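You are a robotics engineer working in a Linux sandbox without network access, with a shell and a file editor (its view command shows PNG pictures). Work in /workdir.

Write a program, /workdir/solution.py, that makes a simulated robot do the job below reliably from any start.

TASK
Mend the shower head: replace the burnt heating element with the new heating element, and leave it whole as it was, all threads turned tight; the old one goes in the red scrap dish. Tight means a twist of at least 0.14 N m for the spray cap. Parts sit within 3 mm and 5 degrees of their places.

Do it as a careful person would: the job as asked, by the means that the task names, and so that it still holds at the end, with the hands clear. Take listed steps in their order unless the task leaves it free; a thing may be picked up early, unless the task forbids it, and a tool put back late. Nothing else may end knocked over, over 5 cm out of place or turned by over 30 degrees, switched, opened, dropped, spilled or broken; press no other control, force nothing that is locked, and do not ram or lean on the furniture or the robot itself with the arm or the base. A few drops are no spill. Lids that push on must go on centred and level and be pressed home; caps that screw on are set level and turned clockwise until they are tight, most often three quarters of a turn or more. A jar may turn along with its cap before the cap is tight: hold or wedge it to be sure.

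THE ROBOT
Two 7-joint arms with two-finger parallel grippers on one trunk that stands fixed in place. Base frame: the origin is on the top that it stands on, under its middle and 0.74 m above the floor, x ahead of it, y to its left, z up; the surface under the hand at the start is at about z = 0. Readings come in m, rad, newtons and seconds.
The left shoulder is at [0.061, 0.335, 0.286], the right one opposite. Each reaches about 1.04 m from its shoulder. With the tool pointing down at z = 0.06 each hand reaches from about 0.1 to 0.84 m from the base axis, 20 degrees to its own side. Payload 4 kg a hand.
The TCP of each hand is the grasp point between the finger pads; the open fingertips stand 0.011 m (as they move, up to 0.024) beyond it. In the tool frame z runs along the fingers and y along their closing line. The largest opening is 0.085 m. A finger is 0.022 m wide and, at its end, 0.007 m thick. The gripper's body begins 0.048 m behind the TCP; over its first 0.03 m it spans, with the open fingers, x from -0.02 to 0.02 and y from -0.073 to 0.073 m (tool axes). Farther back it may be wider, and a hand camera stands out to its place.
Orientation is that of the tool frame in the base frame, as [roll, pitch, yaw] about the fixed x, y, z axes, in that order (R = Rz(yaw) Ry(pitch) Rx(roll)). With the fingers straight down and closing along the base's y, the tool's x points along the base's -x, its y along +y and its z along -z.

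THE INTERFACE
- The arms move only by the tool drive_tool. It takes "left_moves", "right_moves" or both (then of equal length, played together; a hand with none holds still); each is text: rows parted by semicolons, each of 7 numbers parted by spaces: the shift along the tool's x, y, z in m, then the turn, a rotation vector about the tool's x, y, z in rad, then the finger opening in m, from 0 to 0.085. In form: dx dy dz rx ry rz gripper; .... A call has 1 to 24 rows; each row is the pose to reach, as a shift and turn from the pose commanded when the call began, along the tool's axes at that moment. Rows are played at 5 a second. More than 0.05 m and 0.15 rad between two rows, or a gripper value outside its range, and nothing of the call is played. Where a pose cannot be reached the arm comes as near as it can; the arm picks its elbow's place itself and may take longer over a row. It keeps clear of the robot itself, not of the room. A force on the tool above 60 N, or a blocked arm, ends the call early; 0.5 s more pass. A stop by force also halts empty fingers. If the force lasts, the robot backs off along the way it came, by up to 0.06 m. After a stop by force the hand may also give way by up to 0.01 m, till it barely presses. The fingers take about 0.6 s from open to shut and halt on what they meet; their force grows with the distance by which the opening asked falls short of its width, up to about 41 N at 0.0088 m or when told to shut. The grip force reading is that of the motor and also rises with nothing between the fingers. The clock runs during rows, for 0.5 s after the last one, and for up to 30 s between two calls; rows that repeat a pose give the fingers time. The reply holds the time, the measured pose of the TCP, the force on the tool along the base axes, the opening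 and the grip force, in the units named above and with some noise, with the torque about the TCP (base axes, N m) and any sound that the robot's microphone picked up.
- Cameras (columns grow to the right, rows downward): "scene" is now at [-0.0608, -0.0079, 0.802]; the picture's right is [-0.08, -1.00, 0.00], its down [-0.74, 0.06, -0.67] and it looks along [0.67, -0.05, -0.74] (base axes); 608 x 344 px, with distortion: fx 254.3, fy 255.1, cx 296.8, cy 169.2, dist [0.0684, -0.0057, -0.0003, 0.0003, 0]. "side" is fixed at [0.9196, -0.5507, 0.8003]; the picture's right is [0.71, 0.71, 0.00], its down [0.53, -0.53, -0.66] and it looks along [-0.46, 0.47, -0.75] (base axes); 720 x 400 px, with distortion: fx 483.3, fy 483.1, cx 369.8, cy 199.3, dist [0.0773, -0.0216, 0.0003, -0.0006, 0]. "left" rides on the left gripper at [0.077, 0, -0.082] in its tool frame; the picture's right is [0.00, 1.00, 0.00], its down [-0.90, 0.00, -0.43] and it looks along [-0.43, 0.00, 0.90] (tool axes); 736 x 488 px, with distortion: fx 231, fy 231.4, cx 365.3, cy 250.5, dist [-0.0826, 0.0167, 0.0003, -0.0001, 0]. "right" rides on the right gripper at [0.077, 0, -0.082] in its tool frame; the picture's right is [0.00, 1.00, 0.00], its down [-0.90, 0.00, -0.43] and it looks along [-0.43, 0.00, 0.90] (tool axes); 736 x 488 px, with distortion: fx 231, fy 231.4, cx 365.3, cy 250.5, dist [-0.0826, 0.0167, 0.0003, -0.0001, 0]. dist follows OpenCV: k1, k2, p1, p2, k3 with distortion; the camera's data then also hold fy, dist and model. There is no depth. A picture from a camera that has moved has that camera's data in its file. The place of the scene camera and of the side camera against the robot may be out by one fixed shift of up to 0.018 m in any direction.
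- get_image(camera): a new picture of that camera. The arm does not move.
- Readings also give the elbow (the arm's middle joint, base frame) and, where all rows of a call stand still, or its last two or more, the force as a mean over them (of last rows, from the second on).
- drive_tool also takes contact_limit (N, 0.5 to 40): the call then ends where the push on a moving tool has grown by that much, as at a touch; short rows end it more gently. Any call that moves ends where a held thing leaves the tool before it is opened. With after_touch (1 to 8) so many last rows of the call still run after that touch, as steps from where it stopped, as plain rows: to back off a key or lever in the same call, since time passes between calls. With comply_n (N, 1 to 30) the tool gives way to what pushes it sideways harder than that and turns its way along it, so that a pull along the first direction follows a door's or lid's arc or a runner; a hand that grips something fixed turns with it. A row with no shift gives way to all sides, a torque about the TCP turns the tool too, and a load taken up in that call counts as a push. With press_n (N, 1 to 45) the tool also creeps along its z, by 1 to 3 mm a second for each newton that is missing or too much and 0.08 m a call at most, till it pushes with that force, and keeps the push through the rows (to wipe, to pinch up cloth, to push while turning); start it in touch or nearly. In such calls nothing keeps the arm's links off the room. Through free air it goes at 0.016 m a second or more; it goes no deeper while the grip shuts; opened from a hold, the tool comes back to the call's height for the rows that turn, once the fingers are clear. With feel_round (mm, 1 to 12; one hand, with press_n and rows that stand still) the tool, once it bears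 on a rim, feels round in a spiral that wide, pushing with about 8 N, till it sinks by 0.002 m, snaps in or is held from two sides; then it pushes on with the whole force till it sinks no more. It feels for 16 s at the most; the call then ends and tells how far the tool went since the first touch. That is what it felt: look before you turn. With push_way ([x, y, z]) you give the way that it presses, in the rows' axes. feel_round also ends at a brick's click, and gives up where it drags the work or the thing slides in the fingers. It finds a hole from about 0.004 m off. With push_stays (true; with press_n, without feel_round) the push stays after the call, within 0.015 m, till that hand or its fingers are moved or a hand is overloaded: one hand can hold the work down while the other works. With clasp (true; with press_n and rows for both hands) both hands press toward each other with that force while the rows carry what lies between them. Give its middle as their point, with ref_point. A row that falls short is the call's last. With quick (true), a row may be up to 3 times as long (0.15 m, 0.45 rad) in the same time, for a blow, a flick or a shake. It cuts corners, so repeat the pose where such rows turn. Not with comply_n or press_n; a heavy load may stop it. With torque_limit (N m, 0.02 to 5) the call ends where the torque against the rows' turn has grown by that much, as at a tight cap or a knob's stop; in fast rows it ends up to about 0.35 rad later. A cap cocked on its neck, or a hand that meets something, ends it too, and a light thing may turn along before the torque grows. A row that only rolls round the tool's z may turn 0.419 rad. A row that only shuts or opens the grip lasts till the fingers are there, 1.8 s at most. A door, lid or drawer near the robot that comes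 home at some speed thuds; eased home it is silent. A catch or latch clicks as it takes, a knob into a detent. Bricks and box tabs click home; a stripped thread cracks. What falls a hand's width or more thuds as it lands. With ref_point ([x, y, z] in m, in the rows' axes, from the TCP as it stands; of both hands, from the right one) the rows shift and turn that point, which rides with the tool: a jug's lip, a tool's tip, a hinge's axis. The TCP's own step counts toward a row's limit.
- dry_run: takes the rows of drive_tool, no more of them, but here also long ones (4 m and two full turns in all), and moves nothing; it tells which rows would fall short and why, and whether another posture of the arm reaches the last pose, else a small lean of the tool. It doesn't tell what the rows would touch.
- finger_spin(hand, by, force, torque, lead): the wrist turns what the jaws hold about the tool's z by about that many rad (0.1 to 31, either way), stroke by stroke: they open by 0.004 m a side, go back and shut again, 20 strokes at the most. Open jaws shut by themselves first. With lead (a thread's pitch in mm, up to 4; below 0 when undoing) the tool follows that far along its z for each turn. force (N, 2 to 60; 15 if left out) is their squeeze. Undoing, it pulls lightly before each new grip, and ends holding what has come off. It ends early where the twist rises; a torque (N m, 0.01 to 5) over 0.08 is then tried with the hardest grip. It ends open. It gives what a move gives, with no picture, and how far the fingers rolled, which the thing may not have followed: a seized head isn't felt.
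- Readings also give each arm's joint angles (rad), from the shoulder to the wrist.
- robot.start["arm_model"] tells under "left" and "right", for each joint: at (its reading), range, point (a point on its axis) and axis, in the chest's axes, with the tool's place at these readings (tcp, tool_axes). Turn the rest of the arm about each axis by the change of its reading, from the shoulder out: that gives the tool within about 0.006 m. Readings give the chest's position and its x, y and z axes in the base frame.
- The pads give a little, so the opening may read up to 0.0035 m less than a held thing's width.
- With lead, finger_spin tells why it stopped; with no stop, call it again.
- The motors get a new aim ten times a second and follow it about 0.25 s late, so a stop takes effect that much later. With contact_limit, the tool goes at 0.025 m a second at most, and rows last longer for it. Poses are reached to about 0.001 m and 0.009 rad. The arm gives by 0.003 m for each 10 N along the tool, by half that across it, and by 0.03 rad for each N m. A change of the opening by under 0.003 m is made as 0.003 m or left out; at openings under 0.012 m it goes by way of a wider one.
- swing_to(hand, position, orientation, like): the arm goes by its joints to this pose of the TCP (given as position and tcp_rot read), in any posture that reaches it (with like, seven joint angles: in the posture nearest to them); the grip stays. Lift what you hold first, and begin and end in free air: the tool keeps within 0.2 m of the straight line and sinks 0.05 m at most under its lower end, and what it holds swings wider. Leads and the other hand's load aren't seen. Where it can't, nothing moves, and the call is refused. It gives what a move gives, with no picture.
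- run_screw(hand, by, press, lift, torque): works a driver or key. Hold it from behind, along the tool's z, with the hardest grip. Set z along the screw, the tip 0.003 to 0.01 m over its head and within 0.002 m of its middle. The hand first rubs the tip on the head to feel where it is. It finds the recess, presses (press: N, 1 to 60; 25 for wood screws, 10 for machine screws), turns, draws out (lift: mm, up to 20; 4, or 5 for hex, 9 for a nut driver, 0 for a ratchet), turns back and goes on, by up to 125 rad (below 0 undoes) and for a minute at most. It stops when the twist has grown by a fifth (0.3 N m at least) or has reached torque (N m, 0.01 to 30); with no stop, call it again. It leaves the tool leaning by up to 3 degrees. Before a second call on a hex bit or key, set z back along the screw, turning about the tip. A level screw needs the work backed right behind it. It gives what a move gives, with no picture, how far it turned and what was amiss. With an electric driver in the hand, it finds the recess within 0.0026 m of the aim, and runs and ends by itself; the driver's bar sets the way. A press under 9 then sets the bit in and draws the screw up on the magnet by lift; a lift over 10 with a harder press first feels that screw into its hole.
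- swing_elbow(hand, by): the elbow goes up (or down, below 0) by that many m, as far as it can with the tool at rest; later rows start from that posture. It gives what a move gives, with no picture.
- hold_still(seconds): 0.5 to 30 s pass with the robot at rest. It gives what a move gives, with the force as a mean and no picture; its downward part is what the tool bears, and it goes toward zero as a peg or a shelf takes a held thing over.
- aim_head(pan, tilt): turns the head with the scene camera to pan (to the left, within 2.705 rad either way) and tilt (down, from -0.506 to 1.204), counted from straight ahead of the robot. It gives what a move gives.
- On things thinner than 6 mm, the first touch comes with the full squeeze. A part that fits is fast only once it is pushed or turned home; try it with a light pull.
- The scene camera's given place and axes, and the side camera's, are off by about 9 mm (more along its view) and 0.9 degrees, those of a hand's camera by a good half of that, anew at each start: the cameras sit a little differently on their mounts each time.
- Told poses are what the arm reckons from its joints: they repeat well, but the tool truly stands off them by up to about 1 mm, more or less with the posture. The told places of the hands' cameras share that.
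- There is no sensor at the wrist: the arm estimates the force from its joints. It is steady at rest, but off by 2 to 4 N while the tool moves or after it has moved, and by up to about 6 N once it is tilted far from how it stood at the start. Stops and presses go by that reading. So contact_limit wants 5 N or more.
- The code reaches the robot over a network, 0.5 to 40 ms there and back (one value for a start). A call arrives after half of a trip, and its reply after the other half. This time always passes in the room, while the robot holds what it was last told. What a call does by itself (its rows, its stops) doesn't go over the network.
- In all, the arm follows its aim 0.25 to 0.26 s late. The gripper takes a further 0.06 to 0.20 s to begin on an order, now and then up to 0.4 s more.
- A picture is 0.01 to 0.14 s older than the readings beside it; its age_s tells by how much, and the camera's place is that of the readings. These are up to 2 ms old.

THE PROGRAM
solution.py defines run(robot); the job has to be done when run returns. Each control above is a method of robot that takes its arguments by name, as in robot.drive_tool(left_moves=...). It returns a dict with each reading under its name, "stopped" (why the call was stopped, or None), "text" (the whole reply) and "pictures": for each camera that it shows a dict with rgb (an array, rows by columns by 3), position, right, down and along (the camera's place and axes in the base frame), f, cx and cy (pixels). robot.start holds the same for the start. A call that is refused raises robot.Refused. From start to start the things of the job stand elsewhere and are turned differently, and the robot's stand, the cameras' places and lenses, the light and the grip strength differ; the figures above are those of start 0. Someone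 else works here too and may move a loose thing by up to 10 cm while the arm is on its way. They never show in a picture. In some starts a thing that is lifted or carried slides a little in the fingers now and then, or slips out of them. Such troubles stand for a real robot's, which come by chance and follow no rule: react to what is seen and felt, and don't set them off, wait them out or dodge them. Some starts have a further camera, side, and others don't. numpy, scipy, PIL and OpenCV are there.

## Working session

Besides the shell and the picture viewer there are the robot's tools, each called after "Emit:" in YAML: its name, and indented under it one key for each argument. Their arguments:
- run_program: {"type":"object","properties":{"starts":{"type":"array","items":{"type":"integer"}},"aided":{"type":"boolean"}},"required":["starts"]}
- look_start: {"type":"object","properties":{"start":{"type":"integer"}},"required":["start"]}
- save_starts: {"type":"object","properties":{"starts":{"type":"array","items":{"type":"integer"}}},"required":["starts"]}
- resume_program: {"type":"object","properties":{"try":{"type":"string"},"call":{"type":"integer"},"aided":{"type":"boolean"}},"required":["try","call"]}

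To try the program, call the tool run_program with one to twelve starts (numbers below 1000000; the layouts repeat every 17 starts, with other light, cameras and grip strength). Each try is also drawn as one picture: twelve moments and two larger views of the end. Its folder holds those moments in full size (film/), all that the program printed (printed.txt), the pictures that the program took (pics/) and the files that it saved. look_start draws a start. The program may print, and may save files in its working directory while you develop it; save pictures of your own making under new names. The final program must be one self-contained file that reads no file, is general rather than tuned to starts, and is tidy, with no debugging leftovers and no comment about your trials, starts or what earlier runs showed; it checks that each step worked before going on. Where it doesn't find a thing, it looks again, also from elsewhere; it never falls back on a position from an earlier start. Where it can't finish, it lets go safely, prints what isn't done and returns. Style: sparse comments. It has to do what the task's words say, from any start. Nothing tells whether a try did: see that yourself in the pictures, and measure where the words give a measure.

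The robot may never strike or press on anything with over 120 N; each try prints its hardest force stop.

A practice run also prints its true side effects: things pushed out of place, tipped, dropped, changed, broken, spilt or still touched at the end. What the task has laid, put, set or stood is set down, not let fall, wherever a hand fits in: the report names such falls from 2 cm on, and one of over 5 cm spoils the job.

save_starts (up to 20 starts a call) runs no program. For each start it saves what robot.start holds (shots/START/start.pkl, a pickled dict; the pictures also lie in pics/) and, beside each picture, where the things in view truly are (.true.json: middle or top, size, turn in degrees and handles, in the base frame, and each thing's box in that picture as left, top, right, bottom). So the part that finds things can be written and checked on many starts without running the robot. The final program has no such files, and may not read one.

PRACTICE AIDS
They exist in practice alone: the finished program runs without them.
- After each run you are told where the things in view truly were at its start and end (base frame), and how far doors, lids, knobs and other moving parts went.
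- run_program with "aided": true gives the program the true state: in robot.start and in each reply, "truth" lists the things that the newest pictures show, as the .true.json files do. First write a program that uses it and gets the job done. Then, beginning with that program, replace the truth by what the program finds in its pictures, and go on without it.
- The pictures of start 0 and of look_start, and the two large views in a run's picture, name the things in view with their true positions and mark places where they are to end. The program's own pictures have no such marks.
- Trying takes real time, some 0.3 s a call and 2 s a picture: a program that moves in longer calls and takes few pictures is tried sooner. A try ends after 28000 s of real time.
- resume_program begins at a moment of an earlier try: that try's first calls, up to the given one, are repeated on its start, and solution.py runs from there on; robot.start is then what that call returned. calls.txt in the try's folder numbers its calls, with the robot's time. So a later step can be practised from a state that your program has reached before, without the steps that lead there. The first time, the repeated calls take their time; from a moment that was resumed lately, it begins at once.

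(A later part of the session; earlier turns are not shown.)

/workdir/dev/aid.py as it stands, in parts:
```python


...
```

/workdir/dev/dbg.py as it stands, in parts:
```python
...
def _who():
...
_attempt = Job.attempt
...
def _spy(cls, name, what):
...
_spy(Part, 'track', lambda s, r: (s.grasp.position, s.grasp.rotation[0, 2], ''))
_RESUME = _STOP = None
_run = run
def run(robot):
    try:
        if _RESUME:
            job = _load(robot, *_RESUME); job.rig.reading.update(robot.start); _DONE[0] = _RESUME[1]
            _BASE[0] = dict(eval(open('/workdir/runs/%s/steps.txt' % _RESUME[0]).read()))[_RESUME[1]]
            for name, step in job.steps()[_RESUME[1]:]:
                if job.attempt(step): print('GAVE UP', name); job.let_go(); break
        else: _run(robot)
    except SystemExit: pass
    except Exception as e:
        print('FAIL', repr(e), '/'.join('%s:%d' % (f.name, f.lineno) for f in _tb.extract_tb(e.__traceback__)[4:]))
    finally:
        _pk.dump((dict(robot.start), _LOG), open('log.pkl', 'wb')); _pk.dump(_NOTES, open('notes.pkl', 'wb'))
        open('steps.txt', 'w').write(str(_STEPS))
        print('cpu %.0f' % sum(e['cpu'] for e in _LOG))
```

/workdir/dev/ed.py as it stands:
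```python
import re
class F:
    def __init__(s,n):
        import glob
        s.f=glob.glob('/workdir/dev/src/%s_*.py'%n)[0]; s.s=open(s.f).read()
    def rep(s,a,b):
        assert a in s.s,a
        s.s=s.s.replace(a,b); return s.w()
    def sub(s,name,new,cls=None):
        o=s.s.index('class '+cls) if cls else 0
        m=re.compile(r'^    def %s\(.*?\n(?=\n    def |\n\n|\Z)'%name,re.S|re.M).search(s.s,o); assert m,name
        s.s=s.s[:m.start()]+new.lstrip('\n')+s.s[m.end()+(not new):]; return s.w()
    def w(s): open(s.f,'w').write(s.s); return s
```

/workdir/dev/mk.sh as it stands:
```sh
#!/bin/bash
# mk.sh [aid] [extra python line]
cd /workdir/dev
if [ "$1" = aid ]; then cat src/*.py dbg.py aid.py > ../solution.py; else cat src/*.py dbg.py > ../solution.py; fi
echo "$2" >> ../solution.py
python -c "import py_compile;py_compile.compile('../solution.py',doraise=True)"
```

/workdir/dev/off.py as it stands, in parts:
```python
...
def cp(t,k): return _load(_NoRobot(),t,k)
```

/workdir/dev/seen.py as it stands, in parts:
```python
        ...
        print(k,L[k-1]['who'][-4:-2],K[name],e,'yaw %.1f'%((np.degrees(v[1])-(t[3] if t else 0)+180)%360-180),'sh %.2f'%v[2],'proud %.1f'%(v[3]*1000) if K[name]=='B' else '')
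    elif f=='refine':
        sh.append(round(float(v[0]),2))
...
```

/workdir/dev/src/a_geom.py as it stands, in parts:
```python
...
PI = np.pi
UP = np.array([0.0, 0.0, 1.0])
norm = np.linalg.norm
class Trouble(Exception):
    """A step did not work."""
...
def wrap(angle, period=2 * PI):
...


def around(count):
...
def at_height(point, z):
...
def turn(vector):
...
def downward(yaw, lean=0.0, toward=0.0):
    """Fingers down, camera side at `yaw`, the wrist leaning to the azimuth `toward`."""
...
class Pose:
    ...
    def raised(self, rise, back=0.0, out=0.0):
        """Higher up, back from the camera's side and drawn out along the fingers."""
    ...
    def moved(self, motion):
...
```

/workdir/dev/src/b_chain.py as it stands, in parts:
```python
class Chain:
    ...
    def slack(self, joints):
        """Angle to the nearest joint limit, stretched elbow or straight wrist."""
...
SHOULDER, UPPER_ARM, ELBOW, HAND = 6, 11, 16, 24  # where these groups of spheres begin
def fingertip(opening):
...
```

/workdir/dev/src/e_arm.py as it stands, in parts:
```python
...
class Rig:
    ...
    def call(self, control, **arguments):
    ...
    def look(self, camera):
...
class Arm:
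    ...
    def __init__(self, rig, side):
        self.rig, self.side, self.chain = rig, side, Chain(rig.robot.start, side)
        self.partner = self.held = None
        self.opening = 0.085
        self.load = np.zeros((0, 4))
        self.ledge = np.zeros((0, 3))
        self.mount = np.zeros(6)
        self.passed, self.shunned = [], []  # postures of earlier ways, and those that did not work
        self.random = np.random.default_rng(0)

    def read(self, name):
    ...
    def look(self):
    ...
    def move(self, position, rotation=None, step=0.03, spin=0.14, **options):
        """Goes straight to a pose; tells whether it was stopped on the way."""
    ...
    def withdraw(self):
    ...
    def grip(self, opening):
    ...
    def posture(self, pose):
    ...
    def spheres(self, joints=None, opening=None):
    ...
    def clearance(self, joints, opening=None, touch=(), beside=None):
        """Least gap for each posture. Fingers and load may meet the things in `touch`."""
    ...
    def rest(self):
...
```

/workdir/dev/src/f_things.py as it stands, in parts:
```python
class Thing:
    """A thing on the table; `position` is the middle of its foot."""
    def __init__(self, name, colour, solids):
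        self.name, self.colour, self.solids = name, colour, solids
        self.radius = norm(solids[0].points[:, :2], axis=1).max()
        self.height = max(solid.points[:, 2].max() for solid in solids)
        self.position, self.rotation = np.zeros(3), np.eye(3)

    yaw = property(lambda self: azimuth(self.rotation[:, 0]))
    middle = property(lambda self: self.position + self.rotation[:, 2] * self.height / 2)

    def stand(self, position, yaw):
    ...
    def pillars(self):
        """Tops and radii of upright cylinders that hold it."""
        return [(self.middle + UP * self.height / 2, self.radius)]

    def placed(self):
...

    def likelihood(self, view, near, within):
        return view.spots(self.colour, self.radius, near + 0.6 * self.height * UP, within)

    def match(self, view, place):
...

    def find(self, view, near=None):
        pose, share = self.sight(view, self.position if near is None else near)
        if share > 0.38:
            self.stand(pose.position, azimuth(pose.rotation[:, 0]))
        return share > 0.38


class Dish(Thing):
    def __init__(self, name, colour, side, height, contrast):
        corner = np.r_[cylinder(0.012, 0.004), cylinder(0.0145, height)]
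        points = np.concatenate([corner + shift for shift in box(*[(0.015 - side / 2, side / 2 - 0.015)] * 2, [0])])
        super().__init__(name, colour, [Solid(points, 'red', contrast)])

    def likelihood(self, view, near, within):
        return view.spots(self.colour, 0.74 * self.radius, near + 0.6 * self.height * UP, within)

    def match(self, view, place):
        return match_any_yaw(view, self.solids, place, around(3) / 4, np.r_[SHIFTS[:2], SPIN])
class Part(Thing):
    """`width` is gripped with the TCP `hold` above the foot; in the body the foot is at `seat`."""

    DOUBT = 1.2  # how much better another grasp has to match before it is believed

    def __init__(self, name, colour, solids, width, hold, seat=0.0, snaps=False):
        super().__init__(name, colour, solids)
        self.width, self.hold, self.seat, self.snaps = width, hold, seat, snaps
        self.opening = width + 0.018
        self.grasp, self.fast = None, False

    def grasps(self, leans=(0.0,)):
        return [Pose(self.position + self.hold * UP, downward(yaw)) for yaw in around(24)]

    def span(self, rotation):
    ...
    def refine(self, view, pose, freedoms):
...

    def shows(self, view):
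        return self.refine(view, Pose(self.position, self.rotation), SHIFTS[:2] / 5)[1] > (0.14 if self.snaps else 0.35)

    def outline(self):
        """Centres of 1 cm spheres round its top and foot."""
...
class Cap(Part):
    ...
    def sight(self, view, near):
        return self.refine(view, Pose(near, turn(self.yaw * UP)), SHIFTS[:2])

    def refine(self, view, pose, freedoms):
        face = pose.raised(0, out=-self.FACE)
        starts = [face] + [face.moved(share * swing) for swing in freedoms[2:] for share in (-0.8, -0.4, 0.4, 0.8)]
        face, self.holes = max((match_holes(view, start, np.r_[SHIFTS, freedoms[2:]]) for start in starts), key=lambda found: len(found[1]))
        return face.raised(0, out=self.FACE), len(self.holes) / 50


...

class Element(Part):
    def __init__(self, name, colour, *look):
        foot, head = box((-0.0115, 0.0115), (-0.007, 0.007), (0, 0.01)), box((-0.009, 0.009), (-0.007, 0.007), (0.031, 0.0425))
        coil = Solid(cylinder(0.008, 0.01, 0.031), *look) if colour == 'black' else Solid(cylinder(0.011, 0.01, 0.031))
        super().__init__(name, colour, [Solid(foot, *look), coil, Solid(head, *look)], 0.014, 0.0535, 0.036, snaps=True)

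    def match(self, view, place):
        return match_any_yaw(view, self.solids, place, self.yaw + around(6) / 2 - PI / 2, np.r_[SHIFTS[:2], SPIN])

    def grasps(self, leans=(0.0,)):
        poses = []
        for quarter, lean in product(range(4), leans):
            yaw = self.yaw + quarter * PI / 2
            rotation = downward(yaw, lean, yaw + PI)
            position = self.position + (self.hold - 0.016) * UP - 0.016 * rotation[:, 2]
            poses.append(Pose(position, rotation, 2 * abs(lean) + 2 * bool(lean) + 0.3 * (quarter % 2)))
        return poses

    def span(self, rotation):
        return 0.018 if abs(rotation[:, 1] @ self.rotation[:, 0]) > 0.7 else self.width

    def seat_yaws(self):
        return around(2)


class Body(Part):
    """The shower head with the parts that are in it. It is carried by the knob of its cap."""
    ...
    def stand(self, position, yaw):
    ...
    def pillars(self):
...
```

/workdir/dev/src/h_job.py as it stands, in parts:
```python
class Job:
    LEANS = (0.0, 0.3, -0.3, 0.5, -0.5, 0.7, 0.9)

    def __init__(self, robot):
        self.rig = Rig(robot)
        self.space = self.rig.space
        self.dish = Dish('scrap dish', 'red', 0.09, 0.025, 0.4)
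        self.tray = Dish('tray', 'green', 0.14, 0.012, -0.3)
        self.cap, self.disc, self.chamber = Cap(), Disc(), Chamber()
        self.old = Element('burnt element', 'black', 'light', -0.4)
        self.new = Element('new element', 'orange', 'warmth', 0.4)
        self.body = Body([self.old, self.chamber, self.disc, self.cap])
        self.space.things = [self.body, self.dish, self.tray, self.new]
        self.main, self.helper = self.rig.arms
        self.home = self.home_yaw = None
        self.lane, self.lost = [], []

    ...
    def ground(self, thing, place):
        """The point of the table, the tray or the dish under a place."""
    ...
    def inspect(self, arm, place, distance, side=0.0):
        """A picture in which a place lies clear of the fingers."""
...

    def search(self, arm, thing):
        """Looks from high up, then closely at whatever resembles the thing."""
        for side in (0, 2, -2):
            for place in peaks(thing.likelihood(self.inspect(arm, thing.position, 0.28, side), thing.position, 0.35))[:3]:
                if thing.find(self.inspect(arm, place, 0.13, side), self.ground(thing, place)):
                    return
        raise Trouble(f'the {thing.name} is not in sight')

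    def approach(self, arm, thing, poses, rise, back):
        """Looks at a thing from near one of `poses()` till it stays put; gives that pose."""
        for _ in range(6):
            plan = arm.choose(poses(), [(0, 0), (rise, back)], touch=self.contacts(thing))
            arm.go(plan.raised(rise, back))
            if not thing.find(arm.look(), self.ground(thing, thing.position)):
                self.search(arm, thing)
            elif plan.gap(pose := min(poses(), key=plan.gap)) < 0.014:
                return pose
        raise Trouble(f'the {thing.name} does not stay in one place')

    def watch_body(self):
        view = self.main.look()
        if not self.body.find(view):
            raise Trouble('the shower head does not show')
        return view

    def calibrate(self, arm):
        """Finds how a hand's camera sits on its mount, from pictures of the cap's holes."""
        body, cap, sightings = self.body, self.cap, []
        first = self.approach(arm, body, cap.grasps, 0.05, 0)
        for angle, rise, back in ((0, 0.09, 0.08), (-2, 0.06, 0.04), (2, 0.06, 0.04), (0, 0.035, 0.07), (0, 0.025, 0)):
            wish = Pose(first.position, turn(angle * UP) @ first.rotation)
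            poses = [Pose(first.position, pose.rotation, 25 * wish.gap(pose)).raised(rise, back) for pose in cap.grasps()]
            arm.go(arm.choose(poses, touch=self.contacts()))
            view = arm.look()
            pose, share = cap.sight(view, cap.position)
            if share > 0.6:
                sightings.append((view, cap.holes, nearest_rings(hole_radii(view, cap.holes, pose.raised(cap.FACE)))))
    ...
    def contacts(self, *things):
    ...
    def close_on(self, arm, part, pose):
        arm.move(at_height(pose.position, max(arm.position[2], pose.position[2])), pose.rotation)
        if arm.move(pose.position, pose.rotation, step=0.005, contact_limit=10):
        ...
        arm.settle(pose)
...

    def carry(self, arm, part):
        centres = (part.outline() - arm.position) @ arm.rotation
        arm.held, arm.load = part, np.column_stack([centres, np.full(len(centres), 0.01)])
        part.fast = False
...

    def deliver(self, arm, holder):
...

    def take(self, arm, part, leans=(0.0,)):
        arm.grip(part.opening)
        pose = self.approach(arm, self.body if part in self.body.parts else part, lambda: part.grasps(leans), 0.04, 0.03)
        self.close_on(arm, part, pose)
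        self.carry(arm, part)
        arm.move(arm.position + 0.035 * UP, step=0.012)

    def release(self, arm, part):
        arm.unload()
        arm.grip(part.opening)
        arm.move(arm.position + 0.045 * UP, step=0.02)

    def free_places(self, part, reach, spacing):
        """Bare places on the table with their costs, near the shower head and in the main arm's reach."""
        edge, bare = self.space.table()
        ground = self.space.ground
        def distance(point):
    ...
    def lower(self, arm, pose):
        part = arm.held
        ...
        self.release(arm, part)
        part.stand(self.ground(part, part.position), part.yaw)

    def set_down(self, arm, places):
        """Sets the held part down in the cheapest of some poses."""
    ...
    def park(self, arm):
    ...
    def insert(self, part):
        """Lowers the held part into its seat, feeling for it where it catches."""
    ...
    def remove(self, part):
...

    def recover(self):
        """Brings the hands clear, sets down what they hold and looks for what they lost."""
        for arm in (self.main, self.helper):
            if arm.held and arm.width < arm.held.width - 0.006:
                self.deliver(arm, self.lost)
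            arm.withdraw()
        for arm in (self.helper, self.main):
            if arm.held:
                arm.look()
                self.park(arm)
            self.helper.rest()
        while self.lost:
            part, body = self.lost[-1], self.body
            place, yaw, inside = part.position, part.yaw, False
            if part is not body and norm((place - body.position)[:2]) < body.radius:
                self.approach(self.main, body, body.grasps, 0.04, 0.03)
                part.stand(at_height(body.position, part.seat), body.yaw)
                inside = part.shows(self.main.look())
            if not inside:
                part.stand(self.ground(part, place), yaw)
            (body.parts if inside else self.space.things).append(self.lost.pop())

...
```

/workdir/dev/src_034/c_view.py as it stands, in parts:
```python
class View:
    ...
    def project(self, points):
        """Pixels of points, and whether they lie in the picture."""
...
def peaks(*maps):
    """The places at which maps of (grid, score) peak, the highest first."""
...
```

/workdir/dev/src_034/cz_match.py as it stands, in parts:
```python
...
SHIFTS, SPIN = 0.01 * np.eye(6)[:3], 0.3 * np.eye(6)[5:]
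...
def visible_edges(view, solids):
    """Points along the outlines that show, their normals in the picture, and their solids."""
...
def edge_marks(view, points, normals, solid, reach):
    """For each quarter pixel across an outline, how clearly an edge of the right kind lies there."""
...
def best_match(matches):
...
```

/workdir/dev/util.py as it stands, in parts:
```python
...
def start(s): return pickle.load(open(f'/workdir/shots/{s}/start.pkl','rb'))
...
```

```bash
cd /workdir/dev; cp -r src src_038; cat > x.py <<'EOF'
from ed import F
import re
m=F('cz')
a=m.s.index('def match_outline');b=m.s.index('def match_any_yaw')
m.s=m.s[:a]+'''def edge_rates(view, points, normals, pose, freedoms):
    """How many quarter pixels each freedom moves each point across the outline."""
    nudged = points + 0.01 * (freedoms[:, None, :3] + np.cross(freedoms[:, None, 3:], points - pose.position))
    return 400 * ((view.project(nudged)[0] - view.project(points)[0]) * normals).sum(2)


def lattice(count, dimensions):
    return np.array(list(product(np.linspace(-1, 1, count), repeat=dimensions)))


def match_outline(views, solids, pose, freedoms, rounds=(1, 0.5, 0.2, 0.08), bias=0.01):
    """The pose at which the outline best meets the pictures' edges, and the share that does.

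    Each row of `freedoms` is the largest shift and turn to try.
    """
    count = 13 if len(freedoms) <= 3 else 3
    steps, total, share = lattice(count, len(freedoms)), 0, 0
    for scale in rounds:
        placed = [solid.moved(pose.position, pose.rotation) for solid in solids]
        edges = [(view, *edge) for view in views for edge in visible_edges(view, placed) if len(edge[0])]
        if sum(len(edge[1]) for edge in edges) < 12:
            return pose, 0
        rates = scale * np.hstack([edge_rates(*edge[:3], pose, freedoms) for edge in edges])
        reach, blur = int(abs(rates).sum(0).max()) + 12, max(3.5, 0.72 * norm(rates, axis=0).max() / (count - 1))
        marks = np.concatenate([edge_marks(*edge, reach) for edge in edges])
        marks = (2.5 * blur * ndimage.gaussian_filter1d(marks, blur)).clip(0, 1)
        shares = marks[np.arange(len(marks)), (steps @ rates + reach + 0.5).astype(int)].sum(1) / (len(marks) + 10)
        best = (shares - bias * norm(total + scale * steps, axis=1) ** 2).argmax()
        total, share = total + scale * steps[best], shares[best]
        pose = pose.moved(scale * steps[best] @ freedoms)
    return pose, share


'''+m.s[b:]
m.rep("match_outline(view, solids, Pose(place","match_outline([view], solids, Pose(place")
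m.rep("SHIFTS, SPIN = 0.01 * np.eye(6)[:3], 0.3 * np.eye(6)[5:]","SHIFTS, TILTS, SPIN = np.split(np.diag([0.01, 0.01, 0.01, 0.3, 0.3, 0.3]), [3, 5])")
F('f').rep("match_outline(view,","match_outline([view],")
EOF
python x.py; cat >> dbg.py <<'EOF'

_DROPS = None
_order = Arm.order
_CARRY = [None, 0, {}]
def _dropping(self, control, **a):
    r = _order(self, control, **a)
    who = _who()
    if _DROPS and self.held and 'recover' not in who and 'screw' not in who:
        if callable(_DROPS[0]): _DROPS[:] = _DROPS[0](np.random.default_rng(int(self.rig.robot.start['pictures']['right']['rgb'].sum()) if self.rig.robot.start.get('pictures', {}).get('right') else 0))
        n = self.held.name.split()[0]
        _CARRY[2][n] = _CARRY[2].get(n, 0) + 1
        for d in _DROPS:
            if d[:2] == (n, _CARRY[2][n]):
                name, k, shift, tilt = d
                way = np.r_[np.array(shift) @ self.rotation, np.array(tilt) @ self.rotation]
                def rows(rs): return {self.side + '_moves': '; '.join(' '.join('%.5f' % v for v in [*w, o]) for w, o in rs)}
                w = self.width + .02
                self.rig.call('drive_tool', **rows([(way * i / 8, 0 if i < 7 else w) for i in range(1, 9)] + [(way, w)] * 3))
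                self.rig.call('drive_tool', **rows([(np.r_[0, 0, -.004 * i, -way[3:] * i / 8], w if i < 6 else 0) for i in range(1, 9)]))
                print('INJECTED', len(_LOG), d[:2], who[-3:])
                return _order(self, 'drive_tool', **rows([(0 * way, 0)] * 2))
    return r
Arm.order = _dropping
EOF
```

```text
(no output)
```

```bash
cd /workdir/dev; python - <<'EOF'
s=open('dbg.py').read()
open('dbg.py','w').write(s[:s.index('\n_DROPS = None')])
EOF
cat > x.py <<'EOF'
from ed import F
f=F('f')
f.rep("""        self.position, self.rotation = np.zeros(3), np.eye(3)

    yaw =""","""        self.position, self.rotation = np.zeros(3), np.eye(3)
        self.askew = False  # not known to stand upright on the table

    yaw =""")
f.rep("""        return [(self.middle + UP * self.height / 2, self.radius)]
""","""        cos, sin = abs(self.rotation[2, 2]), norm(self.rotation[:2, 2])
        return [(self.middle + UP * (cos * self.height / 2 + sin * self.radius), np.hypot(self.radius, sin * self.height / 2))]
""")
f.rep('''        return [Pose(self.position + self.hold * UP, downward(yaw)) for yaw in around(24)]
''','''        poses, floor = [], min(solid.points[:, 2].min() for solid in self.placed())
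        for (yaw, cost), lean in product(self.sides(), leans):
            rotation = self.rotation @ downward(yaw, lean, yaw + PI)
            position = self.position + (self.hold - 0.016) * self.rotation[:, 2] - 0.016 * rotation[:, 2]
            position[2] = max(position[2], floor + 0.002 + abs(rotation[2]) @ [0.011, self.opening / 2, fingertip(self.width)])
            poses.append(Pose(position, rotation, cost + 2 * abs(lean) + 2 * bool(lean) + 6 * abs(rotation[2, 1])))
        return poses

    def sides(self):
        """Directions from which to grip it, with their costs."""
        return [(yaw - self.yaw, 0) for yaw in around(24)]
''')
f.sub('grasps','''
    def sides(self):
        return zip(around(4), (0, 0.3, 0, 0.3))
''','Element')
f.rep('''    def shows(self, view):''','''    def find(self, view, near=None):
        return self.shows(view) if self.askew else super().find(view, near)

    def locate(self, views, near):
        """Its likeliest pose in any attitude, from pictures taken from several sides."""
        layers = [[self.likelihood(view, at_height(near, z), 0.08) for view in views] for z in np.arange(-0.025, 0.1, 0.005)]
        grid, score = max(((maps[0][0], sum(score for _, score in maps)) for maps in layers), key=lambda layer: layer[1].max())
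        middle, half = grid.reshape(-1, 3)[score.argmax()], self.height / 2
        solids = [solid.moved(-half * UP) for solid in self.solids]
        poses = [Pose(middle, Rotation.from_euler('ZYZ', (toward, tilt, roll)).as_matrix())
                 for tilt in np.arange(4) * PI / 6 for toward in around(1 + int(11 * np.sin(tilt))) for roll in self.ROLLS]
        for rounds, keep in (((0.6, 0.4), 6), ((0.5, 0.35, 0.25, 0.18, 0.12, 0.08, 0.05), 1)):
            matches = [match_outline(views, solids, pose, np.r_[SHIFTS, TILTS, SPIN], rounds, 0.001) for pose in poses]
            poses, shares = zip(*sorted(matches, key=lambda match: -match[1])[:keep])
        return poses[0].raised(0, out=half), shares[0]

    def shows(self, view):''')
f.rep("""before it is believed
""","""before it is believed
    ROLLS = (0.0,)
""")
f.rep("""class Element(Part):
""","""class Element(Part):
    ROLLS = around(4) / 2

""")
f.rep("[face] + [face.moved(share * swing) for swing in freedoms[2:] for share in (-0.8, -0.4, 0.4, 0.8)]",
      "[face.moved(0.8 * shares @ freedoms[2:]) for shares in lattice(5, len(freedoms) - 2)]")
f.rep('''        return self.refine(view, Pose(near, turn(self.yaw * UP)), SHIFTS[:2])
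''','''        return self.refine(view, Pose(near, turn(self.yaw * UP)), SHIFTS[:2])

    def locate(self, views, near):
        pose, _ = best_match(self.refine(view, Pose(at_height(near, z), turn(self.yaw * UP)), np.r_[SHIFTS[:2], wide * TILTS])
                             for view, z, wide in product(views, np.arange(0.01, 0.11, 0.03), (1, 2.3)))
        return best_match(self.refine(view, pose, np.r_[SHIFTS[:2], TILTS / 3]) for view in views)
''')
f.rep('''    def likelihood(self, view, near, within):
        if self.cap in self.parts:''','''    def locate(self, views, near):
        pose, share = self.cap.locate(views, near)
        return Pose(pose.raised(0, out=self.cap.seat).position, pose.rotation @ turn((self.yaw - self.cap.yaw) * UP)), share

    def likelihood(self, view, near, within):
        if self.cap in self.parts:''')
F('e').rep("self.partner = self.held = None","self.partner = self.held = self.last = None")
h=F('h')
h.rep("        self.lane, self.lost = [], []","        self.lane = []")
h.sub('search','''
    def search(self, arm, thing):
        """Looks from high up, then closely at whatever resembles the thing."""
        for side in (0, 2, -2):
            view = self.inspect(arm, thing.position, 0.28, side)
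            places = peaks(thing.likelihood(view, at_height(thing.position, 0), 0.35))[:3]
            if thing.askew:
                places.insert(0 if self.over_body(thing.position) else 3, self.body.position)
            for place in places:
                with suppress(Trouble):
                    if self.locate(arm, thing, place, side) if thing.askew else \\
                            thing.find(self.inspect(arm, place, 0.13, side), self.ground(thing, place)):
                        return
        raise Trouble(f'the {thing.name} is not in sight')

    def over_body(self, place):
        return norm((place - self.body.position)[:2]) < 0.09

    def locate(self, arm, part, place, side):
        """Looks for a fallen part from three sides."""
        body = self.body
        views = [self.inspect(arm, at_height(place, 0.07 if self.over_body(place) else 0.01), 0.1, side + angle) for angle in (-1.8, 1.8, 0)]
        pose, share = part.locate(views, place)
        if share < 0.38:
            return False
        part.position, part.rotation = pose.position, pose.rotation
        if part is self.cap and norm((pose.position - at_height(body.position, part.seat)) * [0.4, 0.4, 1]) < 0.008:
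            self.space.things.remove(part)
            body.parts.append(part)
            part.askew = False
            body.find(views[-1])
        elif pose.rotation[2, 2] > 0.99 and pose.position[2] < self.ground(part, pose.position)[2] + 0.003:
            part.askew = False
            part.stand(self.ground(part, pose.position), part.yaw)
        return True
''')
h.rep("            if not thing.find(arm.look(), self.ground(thing, thing.position)):","            if not thing.find(arm.look(), self.ground(thing, thing.position)):")
h.rep("        arm.move(at_height(pose.position, max(arm.position[2], pose.position[2])), pose.rotation)","        arm.move(pose.raised(0, out=0.035).position, pose.rotation)")
h.rep("arm.held, arm.load = part, np.column_stack","arm.held, arm.last, arm.load = part, part, np.column_stack")
h.sub('take','''
    def take(self, arm, part, leans=(0.0,)):
        arm.grip(part.opening)
        pose = self.approach(arm, self.body if part in self.body.parts else part, lambda: part.grasps(leans), 0.04, 0.03)
        self.close_on(arm, part, pose)
        self.carry(arm, part)
        arm.move(arm.position + (0.06 if part.askew else 0.035) * UP, step=0.012)
        self.check_grip(arm)

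    def check_grip(self, arm):
        part = arm.held
        arm.look()
        if (part.grasp.position + part.hold * part.grasp.rotation[:, 2])[2] > 0.007 and part.grasp.rotation[2, 2] < -0.9:
            raise Trouble(f'the {part.name} slid in the fingers')
''')
h.sub('recover','''
    def recover(self):
        """Brings the hands clear, sets down what they hold and stands up what they lost."""
        for arm in (self.main, self.helper):
            if arm.held and arm.width < arm.held.width - 0.006:
                arm.held.askew = True
                arm.held.stand(at_height(arm.held.position, 0), arm.held.yaw)
                self.deliver(arm, self.space.things)
            arm.withdraw()
        for arm in (self.helper, self.main):
            for _ in range(4):
                if arm.held:
                    arm.look()
                    self.park(arm)
                elif arm.last and arm.last.askew:
                    self.search(arm, arm.last)
                    if arm.last.askew:
                        self.take(arm, arm.last, self.FALLEN_LEANS)
            self.helper.rest()
''')
h.rep("""    LEANS = (0.0, 0.3, -0.3, 0.5, -0.5, 0.7, 0.9)
""","""    LEANS = (0.0, 0.3, -0.3, 0.5, -0.5, 0.7, 0.9)
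    FALLEN_LEANS = (0.0,)
""")
h.rep("""        part.stand(self.ground(part, part.position), part.yaw)

    def set_down""","""        part.askew = part.rotation[2, 2] < 0.8
        part.stand(self.ground(part, part.position), part.yaw)

    def set_down""")
EOF
python x.py; cat >> dbg.py <<'EOF'

for _c in (Part, Cap): _spy(_c, 'locate', lambda s, r: (r[0].position, r[0].rotation, r[1], print('  locate', len(_LOG), s.name, r[0].position, r[0].rotation[:, 2], round(float(r[1]), 2))))
EOF
sed -i "s/    elif f=='refine':/    elif f=='locate': print(k,'locate',name,v[0],v[1][:,2],v[2],t)\n    elif f=='refine':/" seen.py; cat ../runs/038_start129/steps.txt; ./mk.sh x ""
```

```text
[(0, 0), (1, 8), (2, 33), (3, 46), (4, 46), (5, 46), (6, 84), (7, 99), (8, 138), (9, 176), (10, 207), (11, 235), (12, 260)]
```

```bash
cd /workdir/dev; cat > x.py <<'EOF'
from ed import F
f=F('f')
f.rep("turn([0, lean, 0]) @ self.grasp.rotation.T","turn(lean * self.grasp.rotation[1]) @ self.grasp.rotation.T")
h=F('h')
h.rep("    FALLEN_LEANS = (0.0,)\n","").rep("self.FALLEN_LEANS)","np.arange(-4, 5) * PI / 8 if arm.last.snaps else [0])")
h.sub('park','''
    def park(self, arm, haste=0.0):
        """Stands the held part on a free place or, if the grasp does not allow that, lays it there."""
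        part, places = arm.held, []
        leans = (0, PI / 2, -PI / 2) if part.grasp.rotation[2, 2] > -0.5 else (0,)
        for (place, cost), angle, lean in product(self.free_places(part, (0.28, 0.67), 0.04), around(6), leans):
            cost += haste * norm(place - at_height(part.position, 0)) + 0.1 * abs(wrap(angle)) + 3 * abs(lean)
            places.append((place + part.radius * bool(lean) * UP, part.yaw + angle, cost, lean))
        self.set_down(arm, places)
''')
h.rep("""                    self.park(arm)
                elif""","""                    self.park(arm, 20)
                elif""")
EOF
python x.py; python - <<'EOF'
s=open('dbg.py').read()
s=s.replace("            for name, step in job.steps()[_RESUME[1]:]:","            if _STAGE: _STAGE(job)\n            for name, step in job.steps()[_RESUME[1]:]:").replace("_RESUME = _STOP = None","_RESUME = _STOP = _STAGE = None")
s+='''
def _lost(name):
    def _f(job):
        part, arm = getattr(job, name), job.main
        if part in job.body.parts: job.body.parts.remove(part); job.space.things.append(part)
        part.askew = True; part.stand(at_height(arm.position, 0), part.yaw); arm.last = part; arm.opening = 0
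        _attempt(job, job.recover)
    return _f
'''
open('dbg.py','w').write(s)
EOF
./mk.sh x "_RESUME=('038_start129',12);_STAGE=_lost('cap')
Thing.askew=False;Arm.last=None"
```

```text
(no output)
```

Emit:
resume_program:
  try: "038_start129"
  call: 276
  aided: true

```text
start 129: the program ran to its end; ended at 671 s after 108 calls; force stops 0; side effects: none; picture: runs/039_start129/film.png
truly, at the start (base frame, m): shower body middle [0.318, -0.266, 0.033], turned -31.0 degrees; new heating element middle [0.558, -0.183, 0.026], turned -34.0 degrees; spray cap middle [0.338, -0.278, 0.084], turned -31.0 degrees; shower scrap top [0.124, -0.164, 0.004], turned 18.0 degrees; shower leaflet middle [0.356, 0.159, 0.133], turned 16.0 degrees; small green tray middle [0.558, -0.183, 0.006], turned -34.0 degrees; yellow t-shirt middle [0.8, -0.088, 0.022], its own corners (two of the hem, then the upper outer ends) [[0.823, -0.139, 0.003], [0.794, -0.084, 0.002], [0.862, -0.056, 0.001], [0.685, -0.132, 0.002]], the middle of its top edge [0.765, -0.043, 0.002], 22% lying open
truly, at the end (base frame, m): shower body middle [0.319, -0.265, 0.033], turned -32.0 degrees; new heating element middle [0.338, -0.278, 0.058], turned -32.0 degrees; spray cap middle [0.338, -0.278, 0.084], turned 139.0 degrees; burnt heating element middle [0.126, -0.162, 0.026], turned 45.0 degrees; shower scrap top [0.124, -0.164, 0.004], turned 18.0 degrees; guava middle [0.511, 0.736, 0.395], turned -90.0 degrees
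  locate 10 spray cap [ 0.3416 -0.2747  0.0605] [0.0034 0.0016 1.    ] 2.16
cpu 36
```

```bash
cd /workdir/dev; ./mk.sh x "_RESUME=('034_start117',12);_STAGE=_lost('cap')
Thing.askew=False;Arm.last=None;Arm.passed=[];Arm.shunned=[];Body.shut=.056"
```

```text
(no output)
```

Emit:
resume_program:
  try: "034_start117"
  call: 347
  aided: true

```text
start 117: the program ran to its end; ended at 1147 s after 128 calls; force stops 0; side effects: none; picture: runs/040_start117/film.png
truly, at the start (base frame, m): shower body middle [0.25, 0.281, 0.033], turned 103.0 degrees; new heating element middle [0.328, 0.535, 0.026], turned 69.0 degrees; spray cap middle [0.245, 0.303, 0.084], turned 103.0 degrees; shower scrap top [0.212, 0.086, 0.004], turned 83.0 degrees; small green tray middle [0.328, 0.535, 0.006], turned 69.0 degrees; red scrap dish middle [0.212, 0.086, 0.013], turned 83.0 degrees
truly, at the end (base frame, m): shower body middle [0.34, -0.011, 0.033], turned 114.0 degrees; baffle disc middle [0.239, 0.24, 0.008], turned 117.0 degrees; new heating element middle [0.331, 0.01, 0.058], turned 114.0 degrees; heating chamber middle [0.229, -0.007, 0.029], turned 116.0 degrees; spray cap middle [0.364, -0.121, 0.042], turned 109.0 degrees; burnt heating element middle [0.211, 0.088, 0.026], turned 135.0 degrees; shower scrap top [0.213, 0.086, 0.004], turned 83.0 degrees
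  locate 11 spray cap [ 0.4264 -0.0784  0.1939] [-0.4636 -0.5753  0.6738] 14.16
  T@12 recover/take/approach/choose
Trouble: the right hand has no room to get there.
  locate 27 spray cap [ 0.3634 -0.1138  0.0143] [ 0.0279 -0.2484  0.9683] 1.96
  T@28 recover/take/approach/choose
Trouble: the right hand has no room to get there.
  locate 38 spray cap [ 0.3625 -0.114   0.0143] [ 0.042  -0.246   0.9684] 2.1
  T@39 recover/take/approach/choose
Trouble: the right hand has no room to get there.
  locate 51 spray cap [ 0.3628 -0.114   0.0141] [ 0.0404 -0.2437  0.969 ] 2.1
  T@52 recover/take/approach/choose
Trouble: the right hand has no room to get there.
  locate 62 spray cap [ 0.3627 -0.1141  0.0143] [ 0.0387 -0.2425  0.9694] 2.08
  T@63 recover/take/approach/choose
Trouble: the right hand has no room to get there.
  T@64 mount/take/approach/choose
Trouble: the right hand has no room to get there.
  locate 76 spray cap [ 0.3628 -0.1139  0.0143] [ 0.038  -0.2429  0.9693] 2.1
  T@77 recover/take/approach/choose
Trouble: the right hand has no room to get there.
  locate 89 spray cap [ 0.3628 -0.1139  0.0142] [ 0.0365 -0.2438  0.9691] 2.12
  T@90 recover/take/approach/choose
Trouble: the right hand has no room to get there.
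  locate 100 spray cap [ 0.3629 -0.1138  0.0144] [ 0.038  -0.2479  0.968 ] 2.12
  T@101 recover/take/approach/choose
Trouble: the right hand has no room to get there.
  locate 113 spray cap [ 0.3628 -0.1141  0.0142] [ 0.0381 -0.2422  0.9695] 2.1
  T@114 recover/take/approach/choose
Trouble: the right hand has no room to get there.
GAVE UP put in the spray cap
  locate 126 spray cap [ 0.3628 -0.114   0.0141] [ 0.0398 -0.2429  0.9692] 2.1
  T@127 let_go/recover/take/approach/choose
cpu 292
```

```bash
cd /workdir/dev; cat > t30.py <<'EOF'
from off import *
Thing.askew=False;Arm.last=None;Arm.passed=[];Arm.shunned=[];Body.shut=.056
J=cp('040_start117',13);C=J.cap;A=J.main
print(C.position,C.rotation[:,2],C.askew,A.side)
g=C.grasps([0]);print(len(g),g[0].position,g[0].rotation[:,2])
for sh in ((0,0),(.04,.03)):
    j=np.array([A.posture(p.raised(*sh)) for p in g]);print(A.chain.slack(j).round(2)[::3],A.clearance(j,touch=J.contacts(C)).round(3)[::3])
    c,r=A.spheres(j[6]);print((J.space.distance(c,())-r)[0,ELBOW:].round(3))
print(C.pillars())
EOF
python t30.py
```

```text
Traceback (most recent call last):
  File "/workdir/dev/t30.py", line 3, in <module>
    J=cp('040_start117',13);C=J.cap;A=J.main
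  File "/workdir/dev/off.py", line 29, in cp
    def cp(t,k): return _load(_NoRobot(),t,k)
                        ~~~~~^^^^^^^^^^^^^^^^
  File "solution", line 1699, in _load
    binary_file = GzipFile(filename, gz_mode, compresslevel)
    fileobj = self.myfileobj = builtins.open(filename, mode or 'rb')
                               ~~~~~~~~~~~~~^^^^^^^^^^^^^^^^^^^^^^^^
FileNotFoundError: [Errno 2] No such file or directory: '/workdir/runs/040_start117/cp13.pkl'
```

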